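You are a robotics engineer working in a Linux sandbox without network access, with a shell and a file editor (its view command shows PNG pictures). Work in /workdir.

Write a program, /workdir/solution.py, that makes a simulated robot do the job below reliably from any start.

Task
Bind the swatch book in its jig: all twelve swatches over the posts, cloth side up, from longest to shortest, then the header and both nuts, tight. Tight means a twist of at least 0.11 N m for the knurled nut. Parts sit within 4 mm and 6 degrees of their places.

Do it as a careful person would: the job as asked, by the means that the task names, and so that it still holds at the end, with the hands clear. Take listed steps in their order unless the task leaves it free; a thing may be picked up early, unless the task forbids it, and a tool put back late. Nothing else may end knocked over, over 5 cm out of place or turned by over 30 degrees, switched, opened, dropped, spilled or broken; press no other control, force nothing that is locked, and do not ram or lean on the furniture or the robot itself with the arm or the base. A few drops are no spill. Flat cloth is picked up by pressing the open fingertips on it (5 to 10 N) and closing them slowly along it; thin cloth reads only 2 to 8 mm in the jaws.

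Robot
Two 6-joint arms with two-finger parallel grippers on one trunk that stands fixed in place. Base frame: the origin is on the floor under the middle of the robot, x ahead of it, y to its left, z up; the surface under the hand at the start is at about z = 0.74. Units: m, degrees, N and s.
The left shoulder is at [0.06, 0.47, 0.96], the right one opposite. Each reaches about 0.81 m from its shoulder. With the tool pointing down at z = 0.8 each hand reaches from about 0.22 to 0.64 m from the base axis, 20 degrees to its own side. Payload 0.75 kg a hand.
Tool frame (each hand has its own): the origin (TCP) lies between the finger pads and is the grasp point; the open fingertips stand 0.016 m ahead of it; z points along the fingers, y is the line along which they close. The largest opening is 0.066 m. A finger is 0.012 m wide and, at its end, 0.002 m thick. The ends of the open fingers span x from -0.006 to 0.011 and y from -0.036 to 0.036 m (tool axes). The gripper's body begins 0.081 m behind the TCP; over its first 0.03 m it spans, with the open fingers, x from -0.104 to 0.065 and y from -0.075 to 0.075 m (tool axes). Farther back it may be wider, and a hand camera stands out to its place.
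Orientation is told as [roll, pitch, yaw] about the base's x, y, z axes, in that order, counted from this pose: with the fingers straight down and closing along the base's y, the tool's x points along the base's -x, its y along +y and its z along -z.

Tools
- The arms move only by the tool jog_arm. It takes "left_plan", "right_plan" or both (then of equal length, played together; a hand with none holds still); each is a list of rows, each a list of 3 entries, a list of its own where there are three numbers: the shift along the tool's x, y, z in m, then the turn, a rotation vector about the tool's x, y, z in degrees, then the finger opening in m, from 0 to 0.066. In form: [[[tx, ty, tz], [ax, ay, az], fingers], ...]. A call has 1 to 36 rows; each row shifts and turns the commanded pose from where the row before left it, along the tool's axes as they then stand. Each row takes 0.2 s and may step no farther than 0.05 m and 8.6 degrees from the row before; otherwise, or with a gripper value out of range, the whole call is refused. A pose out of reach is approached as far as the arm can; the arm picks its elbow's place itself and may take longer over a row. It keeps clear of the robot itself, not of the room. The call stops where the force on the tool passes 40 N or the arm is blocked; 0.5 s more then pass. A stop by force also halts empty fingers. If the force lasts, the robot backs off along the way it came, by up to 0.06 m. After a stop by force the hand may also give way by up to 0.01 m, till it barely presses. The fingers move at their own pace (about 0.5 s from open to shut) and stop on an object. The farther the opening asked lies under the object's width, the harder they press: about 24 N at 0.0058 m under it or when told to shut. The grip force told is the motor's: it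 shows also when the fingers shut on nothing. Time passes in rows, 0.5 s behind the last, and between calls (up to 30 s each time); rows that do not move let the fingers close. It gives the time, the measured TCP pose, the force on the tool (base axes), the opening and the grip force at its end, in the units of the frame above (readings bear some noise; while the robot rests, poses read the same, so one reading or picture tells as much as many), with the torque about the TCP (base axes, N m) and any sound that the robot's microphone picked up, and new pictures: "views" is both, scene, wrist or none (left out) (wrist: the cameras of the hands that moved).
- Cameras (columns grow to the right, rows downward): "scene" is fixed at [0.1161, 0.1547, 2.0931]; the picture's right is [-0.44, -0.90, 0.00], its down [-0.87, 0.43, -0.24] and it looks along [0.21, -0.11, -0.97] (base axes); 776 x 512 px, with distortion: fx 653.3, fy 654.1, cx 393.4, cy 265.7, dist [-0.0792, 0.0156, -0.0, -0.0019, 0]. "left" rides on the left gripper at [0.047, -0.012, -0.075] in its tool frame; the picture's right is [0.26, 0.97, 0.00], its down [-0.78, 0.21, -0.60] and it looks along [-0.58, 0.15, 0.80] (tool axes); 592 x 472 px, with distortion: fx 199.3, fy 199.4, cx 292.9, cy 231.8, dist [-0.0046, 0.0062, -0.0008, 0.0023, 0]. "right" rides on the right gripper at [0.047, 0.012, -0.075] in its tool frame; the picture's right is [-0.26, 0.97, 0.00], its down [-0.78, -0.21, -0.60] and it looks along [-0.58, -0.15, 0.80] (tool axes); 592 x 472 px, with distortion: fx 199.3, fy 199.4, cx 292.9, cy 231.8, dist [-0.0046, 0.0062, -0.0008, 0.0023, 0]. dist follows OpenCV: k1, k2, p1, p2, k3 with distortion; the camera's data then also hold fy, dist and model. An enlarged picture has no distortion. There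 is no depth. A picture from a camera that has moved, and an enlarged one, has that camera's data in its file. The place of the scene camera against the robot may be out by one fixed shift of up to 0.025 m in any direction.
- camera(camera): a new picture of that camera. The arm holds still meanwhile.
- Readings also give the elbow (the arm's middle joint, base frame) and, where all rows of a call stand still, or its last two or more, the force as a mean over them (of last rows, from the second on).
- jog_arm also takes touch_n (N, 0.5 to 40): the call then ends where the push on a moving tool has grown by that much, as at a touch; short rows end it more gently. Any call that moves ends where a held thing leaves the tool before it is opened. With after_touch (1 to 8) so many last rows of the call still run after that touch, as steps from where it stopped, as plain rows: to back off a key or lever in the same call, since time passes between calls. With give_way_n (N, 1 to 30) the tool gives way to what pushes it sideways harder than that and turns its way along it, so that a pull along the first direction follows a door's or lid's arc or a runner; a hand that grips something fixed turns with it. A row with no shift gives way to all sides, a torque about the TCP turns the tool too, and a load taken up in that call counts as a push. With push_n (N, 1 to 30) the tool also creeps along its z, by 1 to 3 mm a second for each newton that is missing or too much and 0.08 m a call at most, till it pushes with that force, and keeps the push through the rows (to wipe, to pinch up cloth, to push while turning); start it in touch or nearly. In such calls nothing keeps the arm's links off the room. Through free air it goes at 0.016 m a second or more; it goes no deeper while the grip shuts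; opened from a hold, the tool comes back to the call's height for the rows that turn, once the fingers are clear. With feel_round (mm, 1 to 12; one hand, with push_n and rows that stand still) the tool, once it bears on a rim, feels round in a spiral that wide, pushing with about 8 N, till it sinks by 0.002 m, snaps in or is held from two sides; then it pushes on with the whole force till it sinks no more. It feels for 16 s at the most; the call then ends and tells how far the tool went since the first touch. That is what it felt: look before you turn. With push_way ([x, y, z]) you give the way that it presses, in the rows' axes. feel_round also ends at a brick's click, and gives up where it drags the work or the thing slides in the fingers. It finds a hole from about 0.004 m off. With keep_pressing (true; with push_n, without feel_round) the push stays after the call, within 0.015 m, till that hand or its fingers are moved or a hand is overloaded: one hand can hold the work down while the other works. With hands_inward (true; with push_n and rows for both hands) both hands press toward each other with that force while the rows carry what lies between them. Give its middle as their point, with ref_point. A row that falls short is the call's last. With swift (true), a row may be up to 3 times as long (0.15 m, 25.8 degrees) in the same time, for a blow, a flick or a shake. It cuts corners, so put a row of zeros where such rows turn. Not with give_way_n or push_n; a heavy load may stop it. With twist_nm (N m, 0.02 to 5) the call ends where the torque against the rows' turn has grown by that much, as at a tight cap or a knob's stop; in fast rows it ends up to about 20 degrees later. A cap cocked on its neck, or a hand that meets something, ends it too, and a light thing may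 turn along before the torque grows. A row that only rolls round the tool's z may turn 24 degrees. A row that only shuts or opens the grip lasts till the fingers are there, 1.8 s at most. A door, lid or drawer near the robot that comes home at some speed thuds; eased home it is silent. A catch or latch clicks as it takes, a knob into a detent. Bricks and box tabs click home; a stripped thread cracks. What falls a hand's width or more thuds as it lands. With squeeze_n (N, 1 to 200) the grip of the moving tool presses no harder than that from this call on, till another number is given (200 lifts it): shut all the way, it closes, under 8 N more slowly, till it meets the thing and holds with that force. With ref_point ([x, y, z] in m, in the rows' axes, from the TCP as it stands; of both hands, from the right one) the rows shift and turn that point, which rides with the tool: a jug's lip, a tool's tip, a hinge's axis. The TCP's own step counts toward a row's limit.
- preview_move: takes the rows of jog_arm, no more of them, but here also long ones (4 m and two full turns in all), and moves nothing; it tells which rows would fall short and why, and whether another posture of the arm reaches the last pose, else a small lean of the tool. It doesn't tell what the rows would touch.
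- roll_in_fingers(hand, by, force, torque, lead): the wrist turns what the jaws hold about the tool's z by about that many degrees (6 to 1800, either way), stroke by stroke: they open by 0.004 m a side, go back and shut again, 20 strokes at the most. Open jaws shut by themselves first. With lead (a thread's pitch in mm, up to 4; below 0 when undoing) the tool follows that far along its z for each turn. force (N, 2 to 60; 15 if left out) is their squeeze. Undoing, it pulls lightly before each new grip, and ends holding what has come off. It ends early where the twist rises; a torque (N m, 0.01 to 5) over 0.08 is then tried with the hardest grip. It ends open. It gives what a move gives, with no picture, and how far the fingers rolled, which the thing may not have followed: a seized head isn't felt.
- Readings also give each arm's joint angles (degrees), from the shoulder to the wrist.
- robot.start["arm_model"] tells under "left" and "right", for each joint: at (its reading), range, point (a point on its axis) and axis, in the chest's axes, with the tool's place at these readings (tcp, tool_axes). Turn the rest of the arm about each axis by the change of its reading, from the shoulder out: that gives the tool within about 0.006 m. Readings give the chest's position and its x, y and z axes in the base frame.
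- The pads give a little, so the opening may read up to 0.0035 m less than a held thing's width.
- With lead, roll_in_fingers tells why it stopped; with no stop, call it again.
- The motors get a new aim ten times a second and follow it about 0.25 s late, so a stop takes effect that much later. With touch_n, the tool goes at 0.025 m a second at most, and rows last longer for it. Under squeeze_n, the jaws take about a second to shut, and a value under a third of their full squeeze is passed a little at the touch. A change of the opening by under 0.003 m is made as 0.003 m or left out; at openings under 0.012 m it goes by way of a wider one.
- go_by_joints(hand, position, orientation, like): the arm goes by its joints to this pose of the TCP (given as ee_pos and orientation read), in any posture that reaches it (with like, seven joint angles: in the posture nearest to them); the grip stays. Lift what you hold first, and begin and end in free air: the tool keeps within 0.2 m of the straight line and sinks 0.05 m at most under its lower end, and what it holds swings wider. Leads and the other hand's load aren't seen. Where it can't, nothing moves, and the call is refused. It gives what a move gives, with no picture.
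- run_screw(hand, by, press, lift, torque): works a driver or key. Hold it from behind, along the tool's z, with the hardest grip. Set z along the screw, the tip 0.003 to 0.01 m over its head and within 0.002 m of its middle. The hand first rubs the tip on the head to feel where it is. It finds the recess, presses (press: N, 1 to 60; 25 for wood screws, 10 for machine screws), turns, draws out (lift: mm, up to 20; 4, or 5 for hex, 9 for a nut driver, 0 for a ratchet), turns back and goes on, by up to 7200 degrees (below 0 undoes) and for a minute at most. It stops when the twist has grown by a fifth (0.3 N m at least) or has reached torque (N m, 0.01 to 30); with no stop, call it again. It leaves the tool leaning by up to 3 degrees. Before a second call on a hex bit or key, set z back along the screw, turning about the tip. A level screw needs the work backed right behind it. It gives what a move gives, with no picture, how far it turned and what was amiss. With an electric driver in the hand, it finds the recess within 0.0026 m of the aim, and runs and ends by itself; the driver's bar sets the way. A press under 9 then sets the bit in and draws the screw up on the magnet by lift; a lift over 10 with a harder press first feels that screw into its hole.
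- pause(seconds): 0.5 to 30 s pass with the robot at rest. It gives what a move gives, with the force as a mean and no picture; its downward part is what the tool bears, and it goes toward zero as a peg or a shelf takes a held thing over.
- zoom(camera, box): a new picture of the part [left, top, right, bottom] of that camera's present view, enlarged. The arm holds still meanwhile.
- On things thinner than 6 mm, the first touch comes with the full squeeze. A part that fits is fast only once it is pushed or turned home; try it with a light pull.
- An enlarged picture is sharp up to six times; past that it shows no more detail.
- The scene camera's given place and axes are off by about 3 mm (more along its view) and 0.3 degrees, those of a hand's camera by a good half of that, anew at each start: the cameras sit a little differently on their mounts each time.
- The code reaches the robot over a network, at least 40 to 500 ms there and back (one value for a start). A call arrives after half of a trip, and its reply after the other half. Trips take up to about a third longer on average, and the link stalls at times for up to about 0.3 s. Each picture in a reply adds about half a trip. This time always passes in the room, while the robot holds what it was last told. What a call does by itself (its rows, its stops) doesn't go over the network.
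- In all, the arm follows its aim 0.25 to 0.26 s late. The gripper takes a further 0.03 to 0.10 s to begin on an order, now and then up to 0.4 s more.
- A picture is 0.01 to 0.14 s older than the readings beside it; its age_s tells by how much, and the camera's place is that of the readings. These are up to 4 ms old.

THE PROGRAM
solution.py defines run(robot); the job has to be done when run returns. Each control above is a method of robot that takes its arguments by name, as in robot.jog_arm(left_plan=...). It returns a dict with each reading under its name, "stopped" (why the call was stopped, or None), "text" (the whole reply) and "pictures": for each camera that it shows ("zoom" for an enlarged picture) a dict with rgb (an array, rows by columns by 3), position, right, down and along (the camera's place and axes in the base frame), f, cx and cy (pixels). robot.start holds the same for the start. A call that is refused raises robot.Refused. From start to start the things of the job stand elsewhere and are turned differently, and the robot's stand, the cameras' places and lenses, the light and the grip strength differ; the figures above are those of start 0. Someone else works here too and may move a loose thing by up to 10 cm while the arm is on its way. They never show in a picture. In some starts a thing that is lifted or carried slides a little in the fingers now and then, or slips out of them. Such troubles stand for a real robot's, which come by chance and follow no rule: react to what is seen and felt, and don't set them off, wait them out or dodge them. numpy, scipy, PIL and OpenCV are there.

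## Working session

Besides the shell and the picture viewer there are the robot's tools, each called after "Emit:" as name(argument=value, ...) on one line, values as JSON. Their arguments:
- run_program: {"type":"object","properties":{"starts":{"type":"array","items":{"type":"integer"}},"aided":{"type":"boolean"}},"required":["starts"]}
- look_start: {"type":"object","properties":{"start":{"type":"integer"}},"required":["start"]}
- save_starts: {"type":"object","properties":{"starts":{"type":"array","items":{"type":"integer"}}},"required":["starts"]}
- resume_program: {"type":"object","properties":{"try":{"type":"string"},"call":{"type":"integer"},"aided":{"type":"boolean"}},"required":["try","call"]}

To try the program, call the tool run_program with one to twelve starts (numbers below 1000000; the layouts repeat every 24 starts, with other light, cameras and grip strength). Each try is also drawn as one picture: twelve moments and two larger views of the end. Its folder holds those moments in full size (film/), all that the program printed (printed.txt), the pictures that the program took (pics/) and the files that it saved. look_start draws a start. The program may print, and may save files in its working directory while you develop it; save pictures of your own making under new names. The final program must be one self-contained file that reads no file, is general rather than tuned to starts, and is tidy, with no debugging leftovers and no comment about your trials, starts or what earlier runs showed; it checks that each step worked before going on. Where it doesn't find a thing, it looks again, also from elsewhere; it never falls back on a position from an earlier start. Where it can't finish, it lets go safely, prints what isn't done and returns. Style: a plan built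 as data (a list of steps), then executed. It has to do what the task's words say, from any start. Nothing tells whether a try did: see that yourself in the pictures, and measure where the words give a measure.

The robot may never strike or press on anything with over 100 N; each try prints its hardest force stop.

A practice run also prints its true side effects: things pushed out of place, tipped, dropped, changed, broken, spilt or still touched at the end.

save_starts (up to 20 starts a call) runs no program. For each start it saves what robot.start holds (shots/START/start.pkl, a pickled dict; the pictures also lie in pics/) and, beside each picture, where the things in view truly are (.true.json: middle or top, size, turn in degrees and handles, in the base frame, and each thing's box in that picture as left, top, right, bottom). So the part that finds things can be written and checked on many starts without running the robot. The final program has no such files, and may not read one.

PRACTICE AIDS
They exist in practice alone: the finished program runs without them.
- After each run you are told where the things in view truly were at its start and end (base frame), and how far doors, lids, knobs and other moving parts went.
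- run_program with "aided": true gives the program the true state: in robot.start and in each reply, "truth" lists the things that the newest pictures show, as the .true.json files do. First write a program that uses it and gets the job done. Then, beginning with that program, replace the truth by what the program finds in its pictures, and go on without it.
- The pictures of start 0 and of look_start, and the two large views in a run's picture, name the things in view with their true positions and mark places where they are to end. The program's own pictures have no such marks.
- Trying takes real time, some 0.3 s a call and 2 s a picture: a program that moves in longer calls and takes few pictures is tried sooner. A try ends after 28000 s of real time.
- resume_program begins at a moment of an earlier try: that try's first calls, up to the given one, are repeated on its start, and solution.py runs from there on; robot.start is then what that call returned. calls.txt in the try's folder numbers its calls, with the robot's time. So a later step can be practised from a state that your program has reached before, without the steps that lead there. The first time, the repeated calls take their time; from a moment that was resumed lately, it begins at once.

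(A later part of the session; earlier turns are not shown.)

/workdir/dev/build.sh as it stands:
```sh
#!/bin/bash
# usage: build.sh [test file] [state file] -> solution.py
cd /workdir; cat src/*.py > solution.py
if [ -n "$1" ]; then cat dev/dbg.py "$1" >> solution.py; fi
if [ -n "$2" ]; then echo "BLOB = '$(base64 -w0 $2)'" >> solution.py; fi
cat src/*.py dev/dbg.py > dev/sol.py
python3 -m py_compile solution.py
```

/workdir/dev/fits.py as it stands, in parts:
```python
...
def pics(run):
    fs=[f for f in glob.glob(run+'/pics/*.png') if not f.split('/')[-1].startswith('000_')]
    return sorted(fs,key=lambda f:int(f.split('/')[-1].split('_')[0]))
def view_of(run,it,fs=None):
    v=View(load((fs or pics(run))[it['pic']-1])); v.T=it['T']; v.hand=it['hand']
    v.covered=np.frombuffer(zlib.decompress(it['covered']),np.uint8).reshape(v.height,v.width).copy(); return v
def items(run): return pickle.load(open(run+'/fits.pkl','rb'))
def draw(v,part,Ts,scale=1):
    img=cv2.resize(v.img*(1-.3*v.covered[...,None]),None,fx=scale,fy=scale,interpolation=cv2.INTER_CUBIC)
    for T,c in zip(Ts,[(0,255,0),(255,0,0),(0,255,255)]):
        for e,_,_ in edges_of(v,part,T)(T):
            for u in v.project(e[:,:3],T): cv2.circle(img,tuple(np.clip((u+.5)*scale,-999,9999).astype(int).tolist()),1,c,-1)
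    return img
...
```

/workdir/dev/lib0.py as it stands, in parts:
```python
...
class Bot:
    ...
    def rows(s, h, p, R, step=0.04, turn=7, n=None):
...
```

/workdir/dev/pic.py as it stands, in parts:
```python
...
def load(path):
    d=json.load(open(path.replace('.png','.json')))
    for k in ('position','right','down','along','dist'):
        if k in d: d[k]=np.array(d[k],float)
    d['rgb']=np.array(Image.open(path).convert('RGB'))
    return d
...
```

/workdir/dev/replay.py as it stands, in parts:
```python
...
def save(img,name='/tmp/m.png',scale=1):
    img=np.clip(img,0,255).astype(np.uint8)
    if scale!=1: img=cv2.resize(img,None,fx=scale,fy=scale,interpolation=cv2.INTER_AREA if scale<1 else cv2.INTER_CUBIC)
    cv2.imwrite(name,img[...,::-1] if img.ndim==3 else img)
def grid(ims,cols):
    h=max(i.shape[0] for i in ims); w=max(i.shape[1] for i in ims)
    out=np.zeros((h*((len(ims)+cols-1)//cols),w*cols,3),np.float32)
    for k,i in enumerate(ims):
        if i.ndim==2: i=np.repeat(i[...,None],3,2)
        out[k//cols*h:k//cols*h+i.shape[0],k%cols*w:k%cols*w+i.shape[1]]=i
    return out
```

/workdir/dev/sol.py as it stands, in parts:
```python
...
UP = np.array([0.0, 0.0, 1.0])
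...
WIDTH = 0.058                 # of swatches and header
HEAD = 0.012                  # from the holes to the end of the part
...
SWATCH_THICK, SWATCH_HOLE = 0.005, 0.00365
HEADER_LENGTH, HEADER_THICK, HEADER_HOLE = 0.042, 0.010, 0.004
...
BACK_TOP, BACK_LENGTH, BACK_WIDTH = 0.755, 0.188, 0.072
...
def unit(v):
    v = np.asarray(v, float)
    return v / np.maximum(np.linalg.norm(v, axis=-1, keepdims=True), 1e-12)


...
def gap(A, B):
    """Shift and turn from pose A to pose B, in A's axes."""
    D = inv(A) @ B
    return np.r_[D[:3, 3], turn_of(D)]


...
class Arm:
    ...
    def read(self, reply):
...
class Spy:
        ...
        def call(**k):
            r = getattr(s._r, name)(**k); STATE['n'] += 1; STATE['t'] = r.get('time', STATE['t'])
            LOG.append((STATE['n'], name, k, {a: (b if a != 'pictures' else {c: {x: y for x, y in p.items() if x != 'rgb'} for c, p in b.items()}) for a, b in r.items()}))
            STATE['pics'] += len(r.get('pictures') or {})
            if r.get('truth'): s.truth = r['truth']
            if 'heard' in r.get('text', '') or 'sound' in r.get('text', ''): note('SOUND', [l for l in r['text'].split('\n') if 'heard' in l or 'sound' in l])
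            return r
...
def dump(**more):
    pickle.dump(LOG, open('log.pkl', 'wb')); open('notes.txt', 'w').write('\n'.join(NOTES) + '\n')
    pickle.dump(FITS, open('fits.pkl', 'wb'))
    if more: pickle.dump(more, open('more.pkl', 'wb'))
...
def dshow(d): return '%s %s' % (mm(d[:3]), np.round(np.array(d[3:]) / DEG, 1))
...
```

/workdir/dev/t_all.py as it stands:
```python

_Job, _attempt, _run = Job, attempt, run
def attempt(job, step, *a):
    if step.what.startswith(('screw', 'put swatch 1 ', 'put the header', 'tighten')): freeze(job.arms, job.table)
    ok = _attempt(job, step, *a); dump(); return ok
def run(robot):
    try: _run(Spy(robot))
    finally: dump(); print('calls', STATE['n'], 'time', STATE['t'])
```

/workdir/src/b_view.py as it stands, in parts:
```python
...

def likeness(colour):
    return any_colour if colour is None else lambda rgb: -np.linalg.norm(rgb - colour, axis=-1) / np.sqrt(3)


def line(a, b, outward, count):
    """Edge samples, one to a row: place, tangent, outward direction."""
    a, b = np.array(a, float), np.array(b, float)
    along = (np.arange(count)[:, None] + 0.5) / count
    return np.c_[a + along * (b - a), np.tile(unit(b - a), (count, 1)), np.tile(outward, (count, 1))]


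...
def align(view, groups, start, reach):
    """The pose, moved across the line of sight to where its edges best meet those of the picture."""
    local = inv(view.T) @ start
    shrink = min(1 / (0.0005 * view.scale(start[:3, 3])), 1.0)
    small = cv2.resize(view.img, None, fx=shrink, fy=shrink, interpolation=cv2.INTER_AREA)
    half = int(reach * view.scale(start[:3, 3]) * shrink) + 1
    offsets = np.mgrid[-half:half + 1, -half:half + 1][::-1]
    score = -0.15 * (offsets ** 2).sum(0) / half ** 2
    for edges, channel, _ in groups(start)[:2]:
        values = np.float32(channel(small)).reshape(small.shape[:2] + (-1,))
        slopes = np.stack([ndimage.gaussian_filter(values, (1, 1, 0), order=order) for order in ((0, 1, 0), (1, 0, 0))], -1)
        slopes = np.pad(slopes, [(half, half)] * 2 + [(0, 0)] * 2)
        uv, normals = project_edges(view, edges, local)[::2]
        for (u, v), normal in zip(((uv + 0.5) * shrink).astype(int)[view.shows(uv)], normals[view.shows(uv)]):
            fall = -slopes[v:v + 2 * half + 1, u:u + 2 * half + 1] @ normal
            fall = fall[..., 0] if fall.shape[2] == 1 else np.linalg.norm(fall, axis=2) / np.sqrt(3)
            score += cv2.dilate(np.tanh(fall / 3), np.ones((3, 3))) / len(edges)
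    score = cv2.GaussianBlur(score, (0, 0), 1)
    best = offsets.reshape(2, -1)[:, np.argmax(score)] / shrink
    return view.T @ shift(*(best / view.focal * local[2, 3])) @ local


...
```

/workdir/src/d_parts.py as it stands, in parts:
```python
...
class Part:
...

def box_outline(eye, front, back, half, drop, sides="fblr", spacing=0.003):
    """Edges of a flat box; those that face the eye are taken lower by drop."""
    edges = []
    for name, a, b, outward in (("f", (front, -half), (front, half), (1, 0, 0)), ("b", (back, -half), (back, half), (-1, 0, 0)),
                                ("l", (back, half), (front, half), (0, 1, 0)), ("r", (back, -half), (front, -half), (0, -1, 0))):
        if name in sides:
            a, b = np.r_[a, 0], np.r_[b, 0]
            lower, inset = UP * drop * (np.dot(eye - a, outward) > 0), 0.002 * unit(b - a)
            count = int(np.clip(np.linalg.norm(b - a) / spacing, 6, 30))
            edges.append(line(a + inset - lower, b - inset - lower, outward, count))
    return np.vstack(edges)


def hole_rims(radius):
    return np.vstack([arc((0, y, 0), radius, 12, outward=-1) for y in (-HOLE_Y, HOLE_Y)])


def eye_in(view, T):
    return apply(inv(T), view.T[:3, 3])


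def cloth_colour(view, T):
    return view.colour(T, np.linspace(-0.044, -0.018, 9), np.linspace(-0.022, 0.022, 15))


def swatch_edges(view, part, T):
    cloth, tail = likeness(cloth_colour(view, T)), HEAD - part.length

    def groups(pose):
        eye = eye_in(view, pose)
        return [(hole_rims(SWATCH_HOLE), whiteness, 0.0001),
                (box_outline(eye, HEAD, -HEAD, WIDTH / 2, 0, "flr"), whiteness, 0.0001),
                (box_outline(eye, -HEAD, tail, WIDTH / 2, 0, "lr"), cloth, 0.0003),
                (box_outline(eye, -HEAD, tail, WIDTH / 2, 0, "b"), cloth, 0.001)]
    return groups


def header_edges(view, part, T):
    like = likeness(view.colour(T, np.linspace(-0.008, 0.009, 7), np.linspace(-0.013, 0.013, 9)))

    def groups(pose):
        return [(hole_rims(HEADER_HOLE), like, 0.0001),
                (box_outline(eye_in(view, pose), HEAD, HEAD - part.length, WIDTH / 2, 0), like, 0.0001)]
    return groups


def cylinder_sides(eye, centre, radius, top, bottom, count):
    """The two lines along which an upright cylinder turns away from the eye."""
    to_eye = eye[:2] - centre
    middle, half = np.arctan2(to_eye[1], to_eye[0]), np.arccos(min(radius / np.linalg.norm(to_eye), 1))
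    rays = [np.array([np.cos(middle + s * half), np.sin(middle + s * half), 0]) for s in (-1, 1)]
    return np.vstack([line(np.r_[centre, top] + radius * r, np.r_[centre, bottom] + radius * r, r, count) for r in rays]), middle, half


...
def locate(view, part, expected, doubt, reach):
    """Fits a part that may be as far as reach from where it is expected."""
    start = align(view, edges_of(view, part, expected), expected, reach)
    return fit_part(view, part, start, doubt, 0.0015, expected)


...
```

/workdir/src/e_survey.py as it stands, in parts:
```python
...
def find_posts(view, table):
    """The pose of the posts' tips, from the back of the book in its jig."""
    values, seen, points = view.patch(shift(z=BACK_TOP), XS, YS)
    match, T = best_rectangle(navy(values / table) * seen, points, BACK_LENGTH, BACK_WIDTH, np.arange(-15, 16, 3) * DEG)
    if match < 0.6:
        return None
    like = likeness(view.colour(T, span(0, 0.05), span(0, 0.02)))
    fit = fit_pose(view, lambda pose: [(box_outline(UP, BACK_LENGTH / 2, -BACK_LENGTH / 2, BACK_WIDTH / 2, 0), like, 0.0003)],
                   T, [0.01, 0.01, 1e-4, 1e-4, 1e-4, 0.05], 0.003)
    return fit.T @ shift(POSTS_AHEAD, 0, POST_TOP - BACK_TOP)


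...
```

View /tmp/m.png

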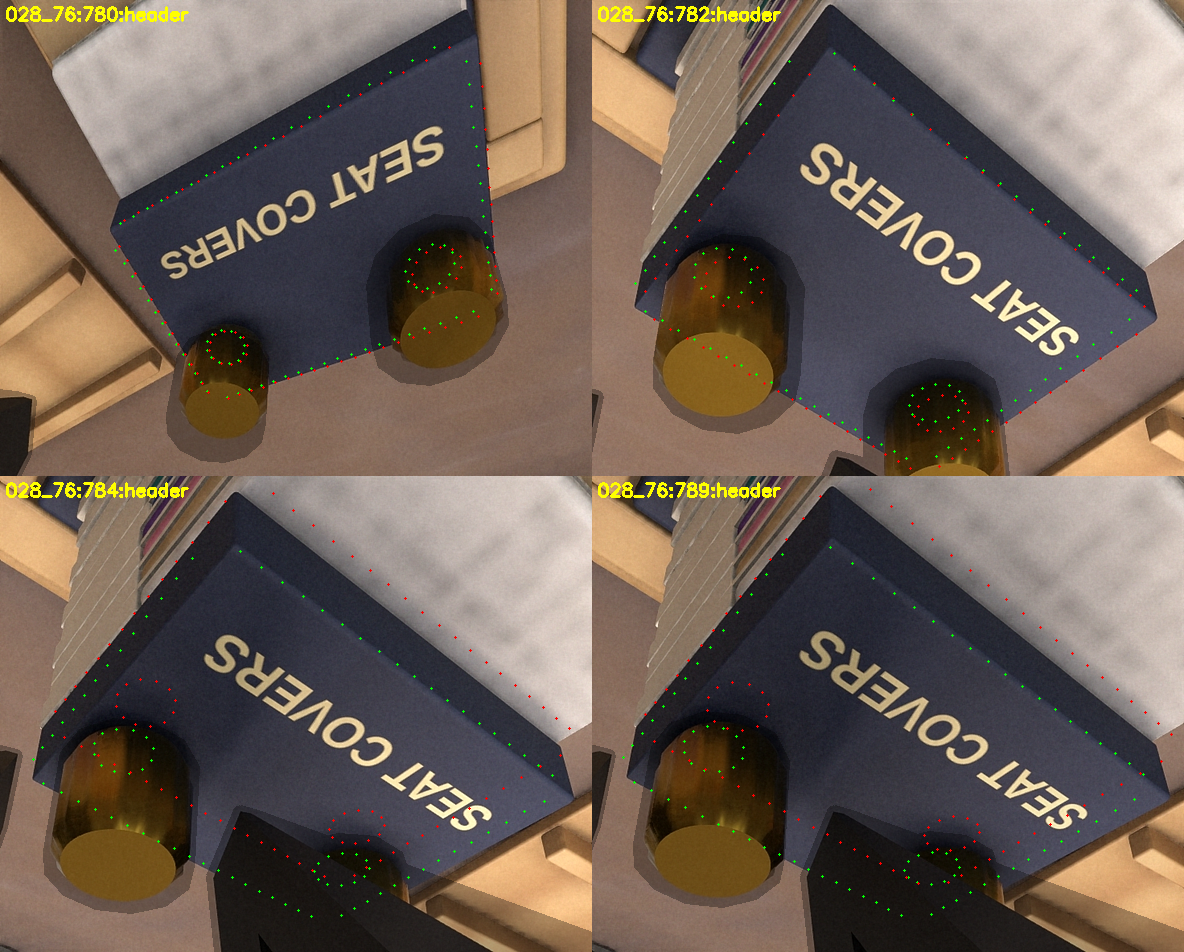

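```bash
cd /workdir && python3 - <<'EOF'
import re
p='src/d_parts.py'; s=open(p).read()
old=s[s.index("def box_outline"):s.index("def hole_rims")]
new='''def box_outline(front, back, half, sides="fblr", drops=(0, 0, 0, 0), spacing=0.003):
    """The front, back, left and right edge of a flat box's top, each taken lower by its drop."""
    edges = []
    for name, drop, (a, b, outward) in zip("fblr", drops, [((front, -half), (front, half), (1, 0, 0)), ((back, -half), (back, half), (-1, 0, 0)),
                                                           ((back, half), (front, half), (0, 1, 0)), ((back, -half), (front, -half), (0, -1, 0))]):
        if name in sides:
            a, b = np.r_[a, -drop], np.r_[b, -drop]
            inset, count = 0.002 * unit(b - a), int(np.clip(np.linalg.norm(b - a) / spacing, 6, 30))
            edges.append(line(a + inset, b - inset, outward, count))
    return np.vstack(edges)


'''
s=s.replace(old,new)
old=s[s.index("def swatch_edges"):s.index("def cylinder_sides")]
new='''def swatch_edges(view, part, T):
    cloth, tail = likeness(cloth_colour(view, T)), HEAD - part.length
    groups = [(hole_rims(SWATCH_HOLE), whiteness, 0.0001), (box_outline(HEAD, -HEAD, WIDTH / 2, "flr"), whiteness, 0.0001),
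              (box_outline(-HEAD, tail, WIDTH / 2, "lr"), cloth, 0.0003), (box_outline(-HEAD, tail, WIDTH / 2, "b"), cloth, 0.001)]
    return lambda pose: groups


def header_edges(view, part, T):
    """Its holes, its outline against the background, and the edges between its top and the sides in view."""
    colour, tail = view.colour(T, np.linspace(-0.008, 0.009, 7), np.linspace(-0.013, 0.013, 9)), HEAD - part.length
    x, y, _ = eye_in(view, T)
    facing = np.array([x > HEAD, x < tail, y > WIDTH / 2, y < -WIDTH / 2])
    groups = [(hole_rims(HEADER_HOLE), likeness(colour), 0.0001),
              (box_outline(HEAD, tail, WIDTH / 2, drops=part.thick * facing), likeness(colour, 0.5), 0.0001)]
    if facing.any():
        groups.append((box_outline(HEAD, tail, WIDTH / 2, np.array(list("fblr"))[facing]), likeness(colour), 0.0001))
    return lambda pose: groups


'''
s=s.replace(old,new)
open(p,'w').write(s)
p='src/b_view.py'; s=open(p).read()
old=s[s.index("def likeness"):s.index("def line(")]
new='''def likeness(colour, shade=1.0):
    """A channel that is highest for this colour, also where it is dimmed down to that share."""
    def channel(rgb):
        light = np.clip(rgb @ colour / (colour @ colour + 1), shade, 1)[..., None] if shade < 1 else 1
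        return -np.linalg.norm(rgb - light * colour, axis=-1) / np.sqrt(3)
    return any_colour if colour is None else channel


'''
s=s.replace(old,new)
s=s.replace("for edges, channel, _ in groups(start)[:2]:","for edges, channel, _ in groups(start)[:3]:")
open(p,'w').write(s)
p='src/e_survey.py'; s=open(p).read()
s=s.replace("box_outline(UP, BACK_LENGTH / 2, -BACK_LENGTH / 2, BACK_WIDTH / 2, 0)","box_outline(BACK_LENGTH / 2, -BACK_LENGTH / 2, BACK_WIDTH / 2)")
open(p,'w').write(s)
EOF
dev/build.sh dev/t_all.py
cat > dev/refits.py <<'EOF'
"""refits.py kind runglob... : re-run recorded locate calls, print differences"""
import sys; sys.path.insert(0,'/workdir/dev')
from fits import *
from multiprocessing import Pool
kind=sys.argv[1]
def do(run):
    fs=pics(run); rows=[]
    for it in items(run):
        if it['name']=='locate' and it['part'][0]==kind:
            v=view_of(run,it,fs); part=Part(*it['part'])
            f=locate(v,part,*it['a'],**it['k']); FITS.clear()
            rows.append((run,it['n'],gap(it['a'][0],it['result']),gap(it['a'][0],f.T),f.seen,f.support,it['a'][1],it['a'][2],it['part'][1]))
    return rows
runs=sorted(r for g in sys.argv[2:] for r in glob.glob('runs/'+g))
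with Pool(2) as p: R=[x for r in p.map(do,runs) for x in r]
pickle.dump(R,open('/tmp/refits_%s.pkl'%kind,'wb'))
print(len(R))
EOF
time OMP_NUM_THREADS=1 python3 dev/refits.py header '028_*' '027_*'
python3 - <<'EOF'
import sys; sys.path.insert(0,'/workdir/dev')
from fits import *
R=pickle.load(open('/tmp/refits_header.pkl','rb'))
import collections
for run in sorted({r[0] for r in R}):
    S=[r for r in R if r[0]==run and r[7]==0.008]
    if S:
        o=np.array([r[2][:3] for r in S])*1000; n=np.array([r[3][:3] for r in S])*1000
        print(run,len(S),'old sd',o.std(0),'max',abs(o).max(0),'new sd',n.std(0),'mean',n.mean(0),'max',abs(n).max(0),'sup1 min %.2f'%min(r[5][1] for r in S),'seen1 min %.2f'%min(r[4][1] for r in S), 'sup2 min %.2f'%min(r[5][-1] for r in S))
print()
for r in R:
    if r[7]!=0.008: print(r[0][-10:],r[1],r[7],dshow(r[2]),'|',dshow(r[3]),r[4],r[5])
EOF
```

```text
634
runs/027_start53 87 old sd [1.03 0.99 0.58] max [3.4  1.89 2.04] new sd [0.87 0.86 0.48] mean [-0.79  0.58  0.7 ] max [2.43 1.9  1.58] sup1 min 0.67 seen1 min 0.56 sup2 min 0.00
runs/027_start65 73 old sd [0.54 0.68 0.4 ] max [1.52 2.69 1.81] new sd [0.55 0.68 0.51] mean [0.58 1.64 0.45] max [1.66 3.   3.34] sup1 min 0.63 seen1 min 0.61 sup2 min 0.79
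runs/028_start72 72 old sd [0.83 0.94 0.38] max [1.92 2.16 2.16] new sd [0.85 0.86 0.48] mean [-0.05  0.43  0.66] max [1.87 2.1  1.69] sup1 min 0.66 seen1 min 0.41 sup2 min 0.81
runs/028_start74 39 old sd [1.17 1.83 0.83] max [5.14 3.47 2.14] new sd [0.86 1.54 0.62] mean [ 1.68 -1.29  0.49] max [4.21 3.55 2.21] sup1 min 0.03 seen1 min 0.67 sup2 min 0.70
runs/028_start76 55 old sd [1.78 0.88 3.03] max [4.45 3.04 7.  ] new sd [1.34 0.98 2.15] mean [-0.36  0.24  0.07] max [4.76 2.49 6.92] sup1 min 0.26 seen1 min 0.59 sup2 min 0.00
runs/028_start79 79 old sd [1.07 0.91 0.73] max [3.56 3.03 2.48] new sd [0.86 0.78 0.7 ] mean [-0.35  0.75  0.61] max [2.8  2.71 2.17] sup1 min 0.56 seen1 min 0.56 sup2 min 0.00
runs/028_start80 34 old sd [0.43 0.46 0.57] max [1.24 1.95 1.69] new sd [0.57 0.48 0.54] mean [ 0.4  -0.91  0.  ] max [1.56 1.83 1.75] sup1 min 0.57 seen1 min 0.70 sup2 min 0.33
runs/028_start81 68 old sd [0.78 0.84 0.69] max [2.66 3.32 3.3 ] new sd [0.62 0.75 0.37] mean [-0.89 -0.45  0.39] max [1.94 3.29 1.11] sup1 min 0.39 seen1 min 0.50 sup2 min 0.88

27_start51 476 0.012 [0.3 0.5 0.1] [-0.3 -0.1 -0.4] | [0.3 0.4 0.1] [ 0.1  0.  -0.1] [1. 1. 1.] [1.   0.71 1.  ]
27_start51 478 0.012 [ 0.1 -0.3  0.1] [-0.1 -0.   0. ] | [ 0.2 -0.4  0.1] [ 0.2 -0.1  0.3] [1. 1. 1.] [1.   0.77 1.  ]
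27_start51 482 0.01 [-0.4  0.1  0.5] [ 0.2 -0.2 -0.1] | [-0.2  0.1  0.4] [ 0.4 -0.5  0.1] [1.   0.76 1.  ] [1.   0.94 1.  ]
27_start51 485 0.01 [-0.4  0.  -4.1] [-0.1 -5.9  0.1] | [-0.2  0.  -4.1] [ 0.1 -5.9  0.3] [1.   0.82 1.  ] [1. 1. 1.]
27_start53 393 0.012 [-0.2 -0.5  0.1] [0.1 0.1 0.1] | [-0.1 -0.5  0.1] [-0.   0.2 -0. ] [1. 1. 1.] [1.   0.73 1.  ]
27_start53 395 0.012 [ 0.1 -0.2  0.3] [0.2 0.2 0.1] | [ 0.1 -0.2  0.3] [ 0.   0.2 -0.1] [1. 1. 1.] [1.   0.76 1.  ]
27_start53 399 0.01 [-1.2  0.1 -0.4] [-0.   0.1 -0.6] | [-1.2  0.1 -0.3] [-0.3 -0.  -0.9] [1.   0.74 1.  ] [1.   0.61 1.  ]
27_start53 402 0.01 [-0.6  0.   0.1] [ 0.1 -0.1  0.1] | [-0.5  0.   0.1] [ 0.2 -0.   0.1] [1.   0.76 1.  ] [1.   0.62 0.89]
27_start53 406 0.01 [ 0.4 -0.  -0.2] [ 0.  -0.1  0.2] | [ 0.3 -0.  -0.2] [-0.  -0.   0.2] [1.   0.74 1.  ] [1.   0.39 1.  ]
27_start53 408 0.01 [-0.1 -0.   0. ] [ 0.1  0.1 -0. ] | [-0.2 -0.   0.1] [-0.   0.2 -0.2] [1.   0.74 1.  ] [0.54 0.55 1.  ]
27_start53 411 0.005 [-1.  -0.3 -2.1] [-0.1  0.   0.1] | [-1.  -0.3 -2.1] [-0.   0.1  0.1] [1. 1. 1.] [0.71 0.65 1.  ]
27_start54 463 0.012 [-0.4  0.5 -1.3] [ 0.  -0.1 -0. ] | [-0.6  0.4 -1.1] [0.2 0.3 0.1] [1. 1. 1.] [1.   0.74 1.  ]
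27_start54 465 0.012 [-0.1 -0.1  0.2] [-0.  -0.  -0.2] | [-0.1 -0.2  0.2] [0.2 0.2 0. ] [1. 1. 1.] [1.   0.71 1.  ]
27_start54 469 0.01 [1.3 0.1 1.2] [-0.1  0.1 -0.3] | [1.9 0.1 0.9] [ 0.7 -0.4  0.3] [1.   0.77 1.  ] [1.   0.92 1.  ]
27_start54 472 0.01 [-0.1  0.  -0. ] [0.1 0.1 0.1] | [ 0.6  0.1 -0.5] [ 0.8 -0.7  0.6] [1.   0.79 1.  ] [1.   0.87 1.  ]
27_start54 494 0.005 [ 2.2  1.1 -2.7] [-0.8 -0.3 -0.8] | [0.4 0.6 0.7] [1.4 0.5 1. ] [1. 1. 1.] [0.38 0.02 0.32]
27_start54 494 0.005 [-2.1  1.5 -3.8] [ 3.1 -2.4  0. ] | [-2.2 -4.3 -5.7] [ 0.2 -0.3  0.4] [1. 1. 1.] [0.46 0.12 0.05]
27_start54 494 0.005 [-2.4 -3.6 -0.7] [ 0.5 -2.5  0.8] | [-1.9 -3.3 -2. ] [ 0.9 -5.1  0.7] [1. 1. 1.] [0.25 0.03 0.05]
27_start54 494 0.005 [-3.9  0.8 -1.1] [-0.4  4.2  0.5] | [-2.7  1.5 -0.6] [0.5 0.9 0.3] [1. 1. 1.] [0.12 0.11 0.  ]
27_start54 494 0.005 [-3.7  0.2 -4.8] [-0.4 -3.8 -0.8] | [4.3 0.2 1.9] [0.1 0.4 0.3] [1. 1. 1.] [0.   0.02 0.89]
27_start54 494 0.005 [-1.1 -1.6 -0.2] [0.3 1.5 0.5] | [-1.   1.5 -0.5] [-0.5  1.6  0. ] [1. 1. 1.] [0.   0.05 0.79]
27_start54 494 0.005 [ 1.  -2.5  0.1] [0.1 1.3 0.4] | [-0.6  2.   2.7] [0.3 4.3 0.4] [1. 1. 1.] [0.   0.06 0.79]
27_start54 523 0.005 [ 2.3 -0.6 -3.4] [-0.5 -0.3  0.1] | [1.1 0.  0.1] [-0.9 -0.6 -1.8] [1. 1. 1.] [0.42 0.02 0.26]
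27_start54 523 0.005 [-0.1  1.2 -5.1] [-0.4  1.9 -0.8] | [ 0.1  1.  -5. ] [ 2.5 -1.5  0.1] [1. 1. 1.] [0.42 0.17 0.05]
27_start54 523 0.005 [-2.1 -4.1 -2.9] [-0.1  2.2  1.5] | [-0.7 -4.3 -4.2] [-1.1  0.2 -1.3] [1. 1. 1.] [0.21 0.14 0.  ]
27_start54 523 0.005 [-3.3  0.3 -2. ] [-0.6  6.4  1.2] | [ 2.6 -0.3  2.9] [-0.4 -1.6  0.2] [1. 1. 1.] [0.   0.05 0.84]
27_start54 523 0.005 [-3.8 -0.5 -4.5] [ 0.2 -1.7 -0.6] | [-4.6 -0.4 -3.6] [-0.7  1.1  0.2] [1. 1. 1.] [0.21 0.06 0.26]
27_start54 523 0.005 [-0.4 -1.5  0.2] [-0.4 -0.4  0.1] | [ 1.1  1.5 -1.6] [-0.4 -2.6  0.2] [1. 1. 1.] [0.04 0.06 0.89]
27_start54 523 0.005 [ 2.3  1.9 -0.3] [-0.5 -3.4  0.2] | [0.5 0.5 0.7] [0.4 4.6 0.5] [1. 1. 1.] [0.   0.05 0.84]
27_start54 552 0.005 [ 1.7  0.6 -1.2] [ 0.  -0.3 -0.5] | [ 1.8  0.6 -0.7] [-1.7 -0.9 -0.3] [1. 1. 1.] [0.38 0.17 0.11]
27_start54 552 0.005 [ 0.8 -4.2 -6.6] [0.  3.1 0.3] | [-0.5 -3.8 -5.2] [-2.8  1.6  1.7] [1. 1. 1.] [0.29 0.14 0.  ]
27_start54 552 0.005 [-0.3  0.8 -2.3] [ 3.1 -1.9  1.4] | [ 0.4  0.5 -2. ] [ 0.4 -3.6  0.2] [1. 1. 1.] [0.38 0.09 0.32]
27_start54 552 0.005 [-1.4  0.2 -4.7] [-1.6  1.4  2.3] | [ 4.  -0.3  2. ] [ 0.2 -0.2  0.4] [1. 1. 1.] [0.   0.08 0.95]
27_start54 552 0.005 [-3.  -0.5 -4.7] [1.6 2.3 0.7] | [-2.9 -0.5 -4.8] [1.5 2.3 0.6] [1. 1. 1.] [0.25 0.03 0.42]
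27_start54 552 0.005 [ 0.4  1.6 -0.7] [0.2 3.8 0.5] | [ 0.5 -2.2  0.8] [-0.1  0.8  0.3] [1. 1. 1.] [0.   0.02 0.84]
27_start54 552 0.005 [2.3 1.2 0.9] [0.2 1.4 0.4] | [ 2.  -0.4  1.2] [-0.1  2.8  0.3] [1. 1. 1.] [0.   0.03 0.79]
27_start54 581 0.005 [ 1.4  0.8 -1.3] [-0.8 -0.7 -0.6] | [0.  1.1 0.7] [ 0.5  0.4 -0.2] [1. 1. 1.] [0.46 0.17 0.11]
27_start54 581 0.005 [-1.3  0.2  1.7] [0.5 6.8 1.2] | [-0.8 -2.9 -4.8] [-0.2 -0.3  1.3] [1. 1. 1.] [0.21 0.03 0.  ]
27_start54 581 0.005 [-0.3  1.  -3.3] [ 1.5 -4.3  1.6] | [-1.8  0.5 -3.8] [ 2.4 -2.3  0.1] [1. 1. 1.] [0.46 0.09 0.05]
27_start54 581 0.005 [-1.  -0.2 -3.9] [0.1 0.8 0.1] | [-1.9 -0.5 -2.7] [-0.9  1.1 -1. ] [1. 1. 1.] [0.29 0.02 0.05]
27_start54 581 0.005 [-4.1 -0.2 -4. ] [ 0.1  0.7 -0.1] | [ 5.  -0.7  2.8] [-0.4 -5.1  0.2] [1. 1. 1.] [0.   0.05 0.89]
27_start54 581 0.005 [-0.1  1.3 -0.6] [-0.2 -0.9  0.2] | [-0.6  0.4 -1.2] [-0.5  1.9 -0. ] [1. 1. 1.] [0.   0.03 0.84]
27_start54 581 0.005 [ 2.2  0.6 -0.6] [-0.4 -4.4  0.1] | [1.5 0.  0.9] [ 0.1 -2.4  0.3] [1. 1. 1.] [0.04 0.06 0.84]
27_start65 71 0.012 [-0.6  0.4 -0.3] [-0.4 -0.1 -0.4] | [-0.6  0.4 -0.3] [-0.1 -0.1 -0.2] [1. 1. 1.] [1.   0.71 1.  ]
27_start65 73 0.012 [-0.1  0.  -0.1] [-0.3 -0.1 -0. ] | [-0.1 -0.  -0.1] [-0.3 -0.1  0. ] [1.   0.95 1.  ] [1.  0.7 1. ]
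27_start65 77 0.01 [ 1.7 -0.8  0. ] [ 0.4 -0.4 -4.3] | [ 1.7 -0.7  0. ] [ 0.4 -0.4 -4.4] [1.   0.74 1.  ] [1.   0.53 1.  ]
27_start65 79 0.01 [-0.1  0.1  0.1] [-0.4  0.1 -0.5] | [-0.   0.   0.1] [-0.1  0.1 -0.1] [1.   0.74 1.  ] [1.   0.61 1.  ]
27_start65 84 0.012 [ 0.6  0.7 -0.3] [-0.3 -0.2 -0. ] | [ 0.4  0.6 -0.2] [-0.1 -0.   0.2] [1. 1. 1.] [1.   0.71 1.  ]
27_start65 495 0.012 [-0.2 -0.1  0.2] [-0.3 -0.1 -0.1] | [-0.2 -0.2  0.2] [-0.  -0.1  0.2] [1. 1. 1.] [1.   0.71 1.  ]
27_start65 497 0.012 [-0.1  0.2 -0.1] [-0.2 -0.2  0.1] | [-0.1  0.1 -0.1] [-0.1 -0.1  0.2] [1. 1. 1.] [1.   0.71 1.  ]
27_start65 501 0.01 [ 0.5  0.2 -0. ] [ 0.1 -0.3  0.3] | [ 0.5  0.2 -0. ] [ 0.  -0.2  0.2] [1.   0.74 1.  ] [1.   0.61 1.  ]
27_start65 504 0.01 [-0.1  0.1  0.1] [-0.3 -0.  -0.4] | [-0.   0.   0.1] [-0.1 -0.  -0.1] [1.   0.76 1.  ] [1.   0.62 1.  ]
27_start65 509 0.01 [ 0.  -0.1 -0.1] [0.1 0.1 0.2] | [ 0.1 -0.1 -0.1] [0.1 0.1 0.2] [1.   0.74 1.  ] [1.   0.47 0.95]
27_start65 511 0.01 [-0. -0.  0.] [ 0.   0.  -0.1] | [-0.  -0.   0.1] [ 0.   0.  -0.1] [1.   0.74 1.  ] [0.75 0.59 0.84]
27_start65 514 0.005 [-0.5  0.3 -2.5] [-0.2 -0.  -0.3] | [-0.4  0.3 -2.5] [-0.2 -0.  -0.2] [1. 1. 1.] [0.75 0.65 1.  ]
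28_start72 397 0.012 [-0.5  0.2  0.8] [ 0.  -0.2  0.1] | [-0.4  0.2  0.7] [-0.  -0.3 -0.1] [1. 1. 1.] [1.   0.71 1.  ]
28_start72 399 0.012 [ 0.1  0.1 -0.1] [-0.1 -0.3 -0.2] | [ 0.1  0.1 -0.1] [-0.1 -0.3 -0.1] [1. 1. 1.] [1.  0.7 1. ]
28_start72 403 0.01 [1.3 0.1 1. ] [ 0.2 -0.7 -0.1] | [3.  0.1 0.5] [-0.1 -1.  -0.5] [1.   0.71 0.84] [0.88 0.85 1.  ]
28_start72 406 0.01 [-0.2  0.   0. ] [0.  0.1 0.1] | [-0.2 -0.   0. ] [0.  0.1 0.2] [1.   0.71 0.79] [1.   0.62 1.  ]
28_start72 410 0.01 [ 0.1 -0.  -0.1] [-0.1  0.  -0.1] | [ 0.1 -0.  -0.1] [-0.   0.1 -0. ] [1.   0.71 0.79] [1.   0.51 1.  ]
28_start72 412 0.01 [-0.1 -0.1  0.1] [ 0.2 -0.   0.2] | [-0.1 -0.1  0.1] [0.2 0.  0.2] [1.   0.71 0.79] [0.75 0.53 1.  ]
28_start72 415 0.005 [-0.2  0.2 -1.7] [ 0.  -0.2  0. ] | [-0.3  0.3 -1.3] [-0.  -0.1  0.1] [1. 1. 1.] [0.71 0.98 1.  ]
28_start73 468 0.012 [0.9 6.2 1.7] [0.1 0.  1.8] | [11.5  3.   1.3] [ 0.   0.1 -0.3] [1. 1. 1.] [0.   0.02 0.05]
28_start73 468 0.012 [2.8 6.4 0.6] [0.4 4.1 3.4] | [11.5  1.9  0.8] [ 0.4  1.4 -0.2] [1. 1. 1.] [0.   0.03 0.05]
28_start73 468 0.012 [0.6 6.7 0.4] [0.3 1.  0.5] | [ 4.7 15.5  2.8] [3.5 3.9 0.5] [0.96 0.89 1.  ] [0.13 0.07 0.  ]
28_start73 468 0.012 [0.7 4.5 2.3] [0.7 3.1 2.1] | [15.  -0.4  0.2] [-0.8 -5.9  2.2] [1. 1. 1.] [0.   0.03 0.11]
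28_start73 468 0.012 [ 5.  10.9  4.8] [3.8 6.5 5.2] | [-10.9   5.9  -7.4] [ 4.3  4.2 -0.1] [1.   0.95 0.89] [0.17 0.1  0.24]
28_start73 468 0.012 [4.4 3.2 1.3] [0.4 3.  2.5] | [15.3 -0.5 -0.1] [ -0.6 -17.5   8.2] [1. 1. 1.] [0.   0.27 0.95]
28_start74 423 0.012 [0.2 0.6 0.2] [-0.3 -0.4 -0.4] | [0.1 0.5 0.3] [-0.3 -0.4 -0.3] [1. 1. 1.] [1.   0.71 1.  ]
28_start74 425 0.012 [-0.1  0.1  0.1] [-0.2 -0.4  0. ] | [-0.1 -0.   0.2] [-0.3 -0.5  0. ] [1. 1. 1.] [1.   0.71 1.  ]
28_start74 429 0.01 [0.2 0.2 1. ] [ 0.4 -0.6  0.3] | [0.  0.2 1.1] [ 0.1 -0.3 -0. ] [1.   0.74 1.  ] [1.   0.43 1.  ]
28_start74 432 0.01 [-0. -0. -0.] [0.1 0.1 0.1] | [-0.1  0.   0.1] [-0.1  0.2 -0.1] [1.   0.76 1.  ] [1.   0.72 1.  ]
28_start74 436 0.01 [-0.1 -0.  -0. ] [-0.1  0.2 -0.1] | [-0.1  0.   0. ] [-0.2  0.3 -0.2] [1.   0.74 1.  ] [1.   0.61 1.  ]
28_start74 438 0.01 [ 0.7  0.2 -0. ] [-0.9 -0.9 -0.9] | [ 0.8  0.2 -0.1] [-0.6 -1.1 -0.6] [1.   0.74 1.  ] [0.79 0.53 1.  ]
28_start74 441 0.005 [-0.6  0.3 -1. ] [-0.1 -0.3 -0. ] | [-0.5  0.3 -1. ] [-0.1 -0.2  0. ] [1. 1. 1.] [0.79 0.68 1.  ]
28_start76 428 0.012 [ 0.3 -0.  -1.1] [ 0.2 -1.2  0.1] | [ 0.2 -0.1 -0.8] [ 0.1 -0.   0. ] [1. 1. 1.] [1.   0.71 1.  ]
28_start76 430 0.012 [-0.2 -0.1 -0. ] [ 0.1 -0.8  0. ] | [-0.3 -0.2  0.3] [-0.1 -0.  -0.1] [1. 1. 1.] [1.   0.73 1.  ]
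28_start76 434 0.01 [0.5 0.2 1.3] [ 0.4 -0.3 -0.6] | [0.4 0.  1.6] [ 0.5 -0.  -0.4] [1.   0.79 1.  ] [0.88 0.9  1.  ]
28_start76 437 0.01 [-0.2 -0.1  0.1] [0.  0.1 0.1] | [-0.1 -0.2  0.2] [ 0.2 -0.1  0.2] [1.   0.79 1.  ] [0.92 1.   1.  ]
28_start76 441 0.01 [0.4 0.1 0.2] [-0.6  3.2 -0.4] | [-2.2  0.1  1.8] [ 0.  -4.5  0.1] [1.   0.79 1.  ] [0.21 0.83 0.95]
28_start76 443 0.01 [-0.4 -0.2 -0.1] [ 0.5 -3.   0.4] | [-0.1 -0.1  0. ] [ 0.4 -0.1  0.4] [1.   0.79 1.  ] [0.58 0.9  0.37]
28_start76 446 0.005 [-1.1  0.8  1. ] [-4.2 -1.8 -0.4] | [-1.1  0.8  1. ] [-4.1 -1.8 -0.4] [1. 1. 1.] [0.38 0.59 0.95]
28_start76 465 0.005 [ 0.6 -0.2 -1.8] [0.1 0.2 0.4] | [-0.7 -0.4  0.1] [ 0.3 -6.5  0.4] [1. 1. 1.] [0.29 0.91 1.  ]
28_start79 404 0.012 [0.4 1.  0.2] [ 0.1 -0.1  0.1] | [0.4 1.  0.2] [0.  0.  0.1] [1. 1. 1.] [1.   0.74 1.  ]
28_start79 406 0.012 [-0.1  0.1 -0. ] [0.  0.1 0. ] | [-0.1  0.1 -0. ] [-0.   0.1 -0.1] [1. 1. 1.] [1.   0.71 1.  ]
28_start79 410 0.01 [0.5 0.  1.6] [ 0.2  0.1 -0.4] | [0.4 0.  1.6] [-0.1  0.  -0.6] [1.   0.74 1.  ] [1.   0.61 1.  ]
28_start79 413 0.01 [-0.4  0.   0.1] [-0.1 -0.4 -0.2] | [-0.4  0.   0.1] [-0.1 -0.3 -0.2] [1.   0.76 1.  ] [1.   0.62 1.  ]
28_start79 417 0.01 [ 0.1 -0.  -0.1] [0.  0.1 0.1] | [ 0.1 -0.  -0.1] [-0.   0.1  0. ] [1.   0.76 1.  ] [0.96 0.62 1.  ]
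28_start79 419 0.01 [-0.1 -0.   0.1] [-0.  -0.1 -0. ] | [-0.1  0.   0.1] [-0.1 -0.  -0.1] [1.   0.74 1.  ] [0.67 0.57 1.  ]
28_start79 422 0.005 [-0.5 -0.2 -1.3] [-0.2 -0.  -0.1] | [-0.5 -0.2 -1.3] [-0.1 -0.  -0.1] [1. 1. 1.] [0.79 0.73 1.  ]
28_start80 462 0.012 [0.5 1.  0.4] [-0.1  0.3 -0. ] | [0.5 0.9 0.5] [0.1 0.5 0. ] [1. 1. 1.] [1. 1. 1.]
28_start80 464 0.012 [ 0.   0.1 -0.2] [ 0.2 -0.2 -0. ] | [-0.1 -0.   0.1] [0.2 0.3 0. ] [1. 1. 1.] [1. 1. 1.]
28_start80 468 0.01 [-1.9  0.2  1.7] [-0.1  0.5  0.2] | [-1.8  0.2  1.7] [0.1 0.2 0.3] [1.   0.77 1.  ] [0.92 0.96 1.  ]
28_start80 471 0.01 [0. 0. 0.] [ 0.  -0.2  0.1] | [0.1 0.  0.1] [ 0.  -0.1  0.1] [1.   0.77 1.  ] [0.92 1.   1.  ]
28_start80 476 0.012 [-0.1  1.2  0.5] [-0.2  0.4 -0.1] | [-0.1  1.2  0.5] [-0.1  0.4 -0. ] [1. 1. 1.] [1. 1. 1.]
28_start80 479 0.012 [ 0.4 -0.3 -0.2] [ 0.2 -0.1  0.2] | [ 0.4 -0.2 -0.1] [-0.  0. -0.] [1. 1. 1.] [1.   0.71 1.  ]
28_start80 481 0.012 [ 0.1 -0.1 -0.1] [ 0.2 -0.   0.1] | [ 0.1  0.  -0.1] [-0.  -0.  -0.2] [1. 1. 1.] [1.   0.71 1.  ]
28_start80 485 0.01 [0.1 0.  0.6] [ 0.1 -0.3  0.1] | [0.2 0.  0.6] [ 0.1 -0.3  0.1] [1.   0.76 1.  ] [1.   0.62 1.  ]
28_start80 488 0.01 [-0.3  0.  -5.6] [-0.  -3.   0.1] | [-0.2  0.  -5.6] [-0.1 -3.   0. ] [1.   0.79 1.  ] [1.   0.63 1.  ]
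28_start80 492 0.01 [ 0.2 -0.  -0.2] [-0.1  0.1 -0.1] | [ 0.2 -0.  -0.2] [-0.1  0.1 -0.1] [1.   0.77 1.  ] [0.92 0.63 1.  ]
28_start80 494 0.01 [-0.1  0.   0.1] [ 0. -0.  0.] | [-0.   0.   0.1] [-0. -0. -0.] [1.   0.77 1.  ] [0.79 0.61 1.  ]
28_start80 497 0.005 [-0.7  0.3 -1.2] [ 0.  -0.1 -0.1] | [-0.6  0.3 -1. ] [-0.1  0.  -0.2] [1. 1. 1.] [0.79 0.94 1.  ]
28_start81 499 0.012 [-0.7  0.5 -0.2] [-0.1 -0.2 -0.2] | [-0.8  0.4 -0.1] [ 0.1  0.  -0. ] [1. 1. 1.] [1.   0.71 1.  ]
28_start81 501 0.012 [-0.2 -0.2  0.6] [-0.2 -0.1 -0.3] | [-0.1 -0.3  0.6] [ 0.1 -0.1  0.1] [1. 1. 1.] [1.   0.71 1.  ]
28_start81 505 0.01 [ 0.5  0.1 -0.1] [ 0.1 -0.2  0.1] | [ 1.2  0.1 -0.4] [ 0.5 -0.8  0.5] [1.   0.74 1.  ] [0.88 0.9  1.  ]
28_start81 508 0.01 [-0.6  0.1  0.1] [-0.1  0.  -0.2] | [-0.5  0.1  0.1] [-0.1  0.1 -0.2] [1.   0.76 1.  ] [1.   0.62 1.  ]
28_start81 513 0.01 [ 0.  -0.  -0.1] [0.  0.1 0.1] | [ 0.1 -0.  -0.1] [-0.   0.1  0. ] [1.   0.74 1.  ] [1.   0.59 1.  ]
28_start81 515 0.01 [ 0.1 -0.  -0. ] [ 0.  -0.1  0.1] | [ 0.1 -0.  -0. ] [-0. -0.  0.] [1.   0.74 1.  ] [0.75 0.55 1.  ]
28_start81 518 0.005 [-0.6  0.8 -1.2] [ 0.  -0.1 -0.2] | [-0.6  0.8 -1.2] [ 0.1 -0.1 -0.2] [1. 1. 1.] [0.83 0.65 1.  ]
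28_start82 106 0.012 [-0.3  0.4  0.2] [ 0.1 -0.2  0.1] | [-0.3  0.2  0.4] [0.3 0.2 0.1] [1. 1. 1.] [1.   0.82 1.  ]
28_start82 108 0.012 [0.  0.  0.1] [-0.2 -0.1 -0.1] | [ 0.  -0.1  0.2] [ 0.2 -0.1  0. ] [1. 1. 1.] [1.   0.91 1.  ]
28_start82 112 0.01 [0.7 0.2 0.9] [ 0.2 -0.   0.3] | [0.8 0.2 0.9] [ 0.3 -0.1  0.4] [1.   0.77 1.  ] [0.96 0.98 1.  ]
28_start82 114 0.01 [ 0.1 -0.  -2.1] [ 0.  -0.1 -0.1] | [ 0.3 -0.1 -2.1] [ 0.3 -0.3 -0. ] [1.   0.79 1.  ] [1. 1. 1.]
28_start82 119 0.012 [-0.9 -1.9  0.4] [ 0.   0.5 -0. ] | [-0.8 -1.9  0.4] [0.3 0.5 0.1] [1. 1. 1.] [1. 1. 1.]
28_start82 633 0.012 [12.2 -0.   4.4] [-1.  -0.1 11. ] | [-1.3 -0.  -0.2] [-0. -0.  1.] [1. 1. 1.] [0.   0.   0.05]
28_start82 633 0.012 [12.3 -0.   4. ] [-6.4 -2.   3. ] | [-0.8  0.  -0.1] [-1.3 -0.2  1.2] [1. 1. 1.] [0.   0.   0.05]
28_start82 633 0.012 [10.6 -0.   3.5] [-6.5 -2.1  3.1] | [11.4  0.   3.8] [-7.2 -2.2  3.4] [1. 1. 1.] [0.   0.17 0.  ]
28_start82 633 0.012 [13.9 -0.   4.5] [-6.3 -2.6  3.1] | [1.3 0.  0.2] [ 0.2  0.2 -0.2] [1. 1. 1.] [0.   0.02 0.  ]
28_start82 633 0.012 [ 8.7 -0.   2.9] [-6.8 -1.7  3.2] | [9.1 0.  3.2] [-7.1 -2.3  3.4] [1.   0.95 1.  ] [0.   0.17 0.  ]
28_start82 633 0.012 [15.8 -0.   5.1] [-6.3 -3.   3.1] | [ 0.3 -0.   0. ] [ 0.1  0.  -0.1] [1. 1. 1.] [0. 0. 0.]
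28_start82 645 0.012 [0.8 0.5 0.7] [-0.1  0.3 -0.3] | [0.8 0.5 0.7] [0.2 0.3 0. ] [1. 1. 1.] [1.   0.71 1.  ]
28_start82 647 0.012 [ 0.4  0.2 -0.1] [-0.1  0.4 -0.1] | [ 0.5  0.1 -0.1] [0.2 0.4 0.3] [1. 1. 1.] [1.   0.71 1.  ]
28_start82 651 0.01 [ 0.1  0.2 -0.5] [ 0.   0.2 -0.1] | [ 0.1  0.2 -0.5] [ 0.   0.3 -0.1] [1.   0.74 1.  ] [1.   0.73 1.  ]
28_start82 654 0.01 [-0.2  0.  -0. ] [-0.  -0.2 -0.1] | [-0.2  0.  -0. ] [ 0.  -0.1 -0.1] [1.   0.76 1.  ] [1.   0.62 1.  ]
28_start82 659 0.01 [ 0.2 -0.  -0.1] [ 0.  -0.1  0.2] | [ 0.9 -0.1 -0.4] [ 0.5 -0.7  0.5] [1.   0.74 1.  ] [0.83 0.61 1.  ]
28_start82 661 0.01 [-0.3  0.   0.2] [-0.1  0.1 -0.1] | [-0.2 -0.   0.1] [0.  0.1 0.1] [1.   0.74 1.  ] [0.71 0.57 1.  ]
28_start82 664 0.005 [ 0.4  0.7 -0.9] [-0.  -0.1  0.2] | [ 0.5  0.7 -0.9] [ 0.  -0.1  0.2] [1. 1. 1.] [0.62 0.65 1.  ]
real	0m17.514s
user	0m32.543s
sys	0m0.601s
```

```bash
cd /workdir && cat > dev/show.py <<'EOF'
"""show.py run:call[:kind[:k]] ... -> /tmp/m.png with the k-th locate() of these calls, run anew (green expected, red result)"""
import sys; sys.path.insert(0,'/workdir/dev')
from fits import *
out=[]
for a in sys.argv[1:]:
    a=a.split(':'); run=glob.glob('runs/'+a[0].replace('_','_start'))[0]; fs=pics(run)
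    L=[it for it in items(run) if it['name']=='locate' and it['n']==int(a[1]) and (len(a)<3 or it['part'][0]==a[2])]
    it=L[int(a[3]) if len(a)>3 else 0]
    v=view_of(run,it,fs); part=Part(*it['part']); f=locate(v,part,*it['a'],**it['k'])
    print(':'.join(a),dshow(gap(it['a'][0],f.T)),f.seen,f.support)
    im=draw(v,part,[it['a'][0],f.T]); cv2.putText(im,':'.join(a),(5,20),0,.6,(255,255,0),2); out.append(im)
save(grid(out,3 if len(out)>4 else 2),scale=.85 if len(out)>4 else 1)
EOF
python3 dev/show.py 028_79:404:header 028_76:784:header 028_76:446:header 028_76:441:header
```

```text
028_79:404:header [0.4 1.  0.2] [0.  0.  0.1] [1. 1. 1.] [1.   0.74 1.  ]
028_76:784:header [ 0.5  1.8 -0.1] [-0.8 -1.2 -1.5] [0.   0.62 1.  ] [0.   0.83 0.94]
028_76:446:header [-1.1  0.8  1. ] [-4.1 -1.8 -0.4] [1. 1. 1.] [0.38 0.59 0.95]
028_76:441:header [-2.2  0.1  1.8] [ 0.  -4.5  0.1] [1.   0.79 1.  ] [0.21 0.83 0.95]
```

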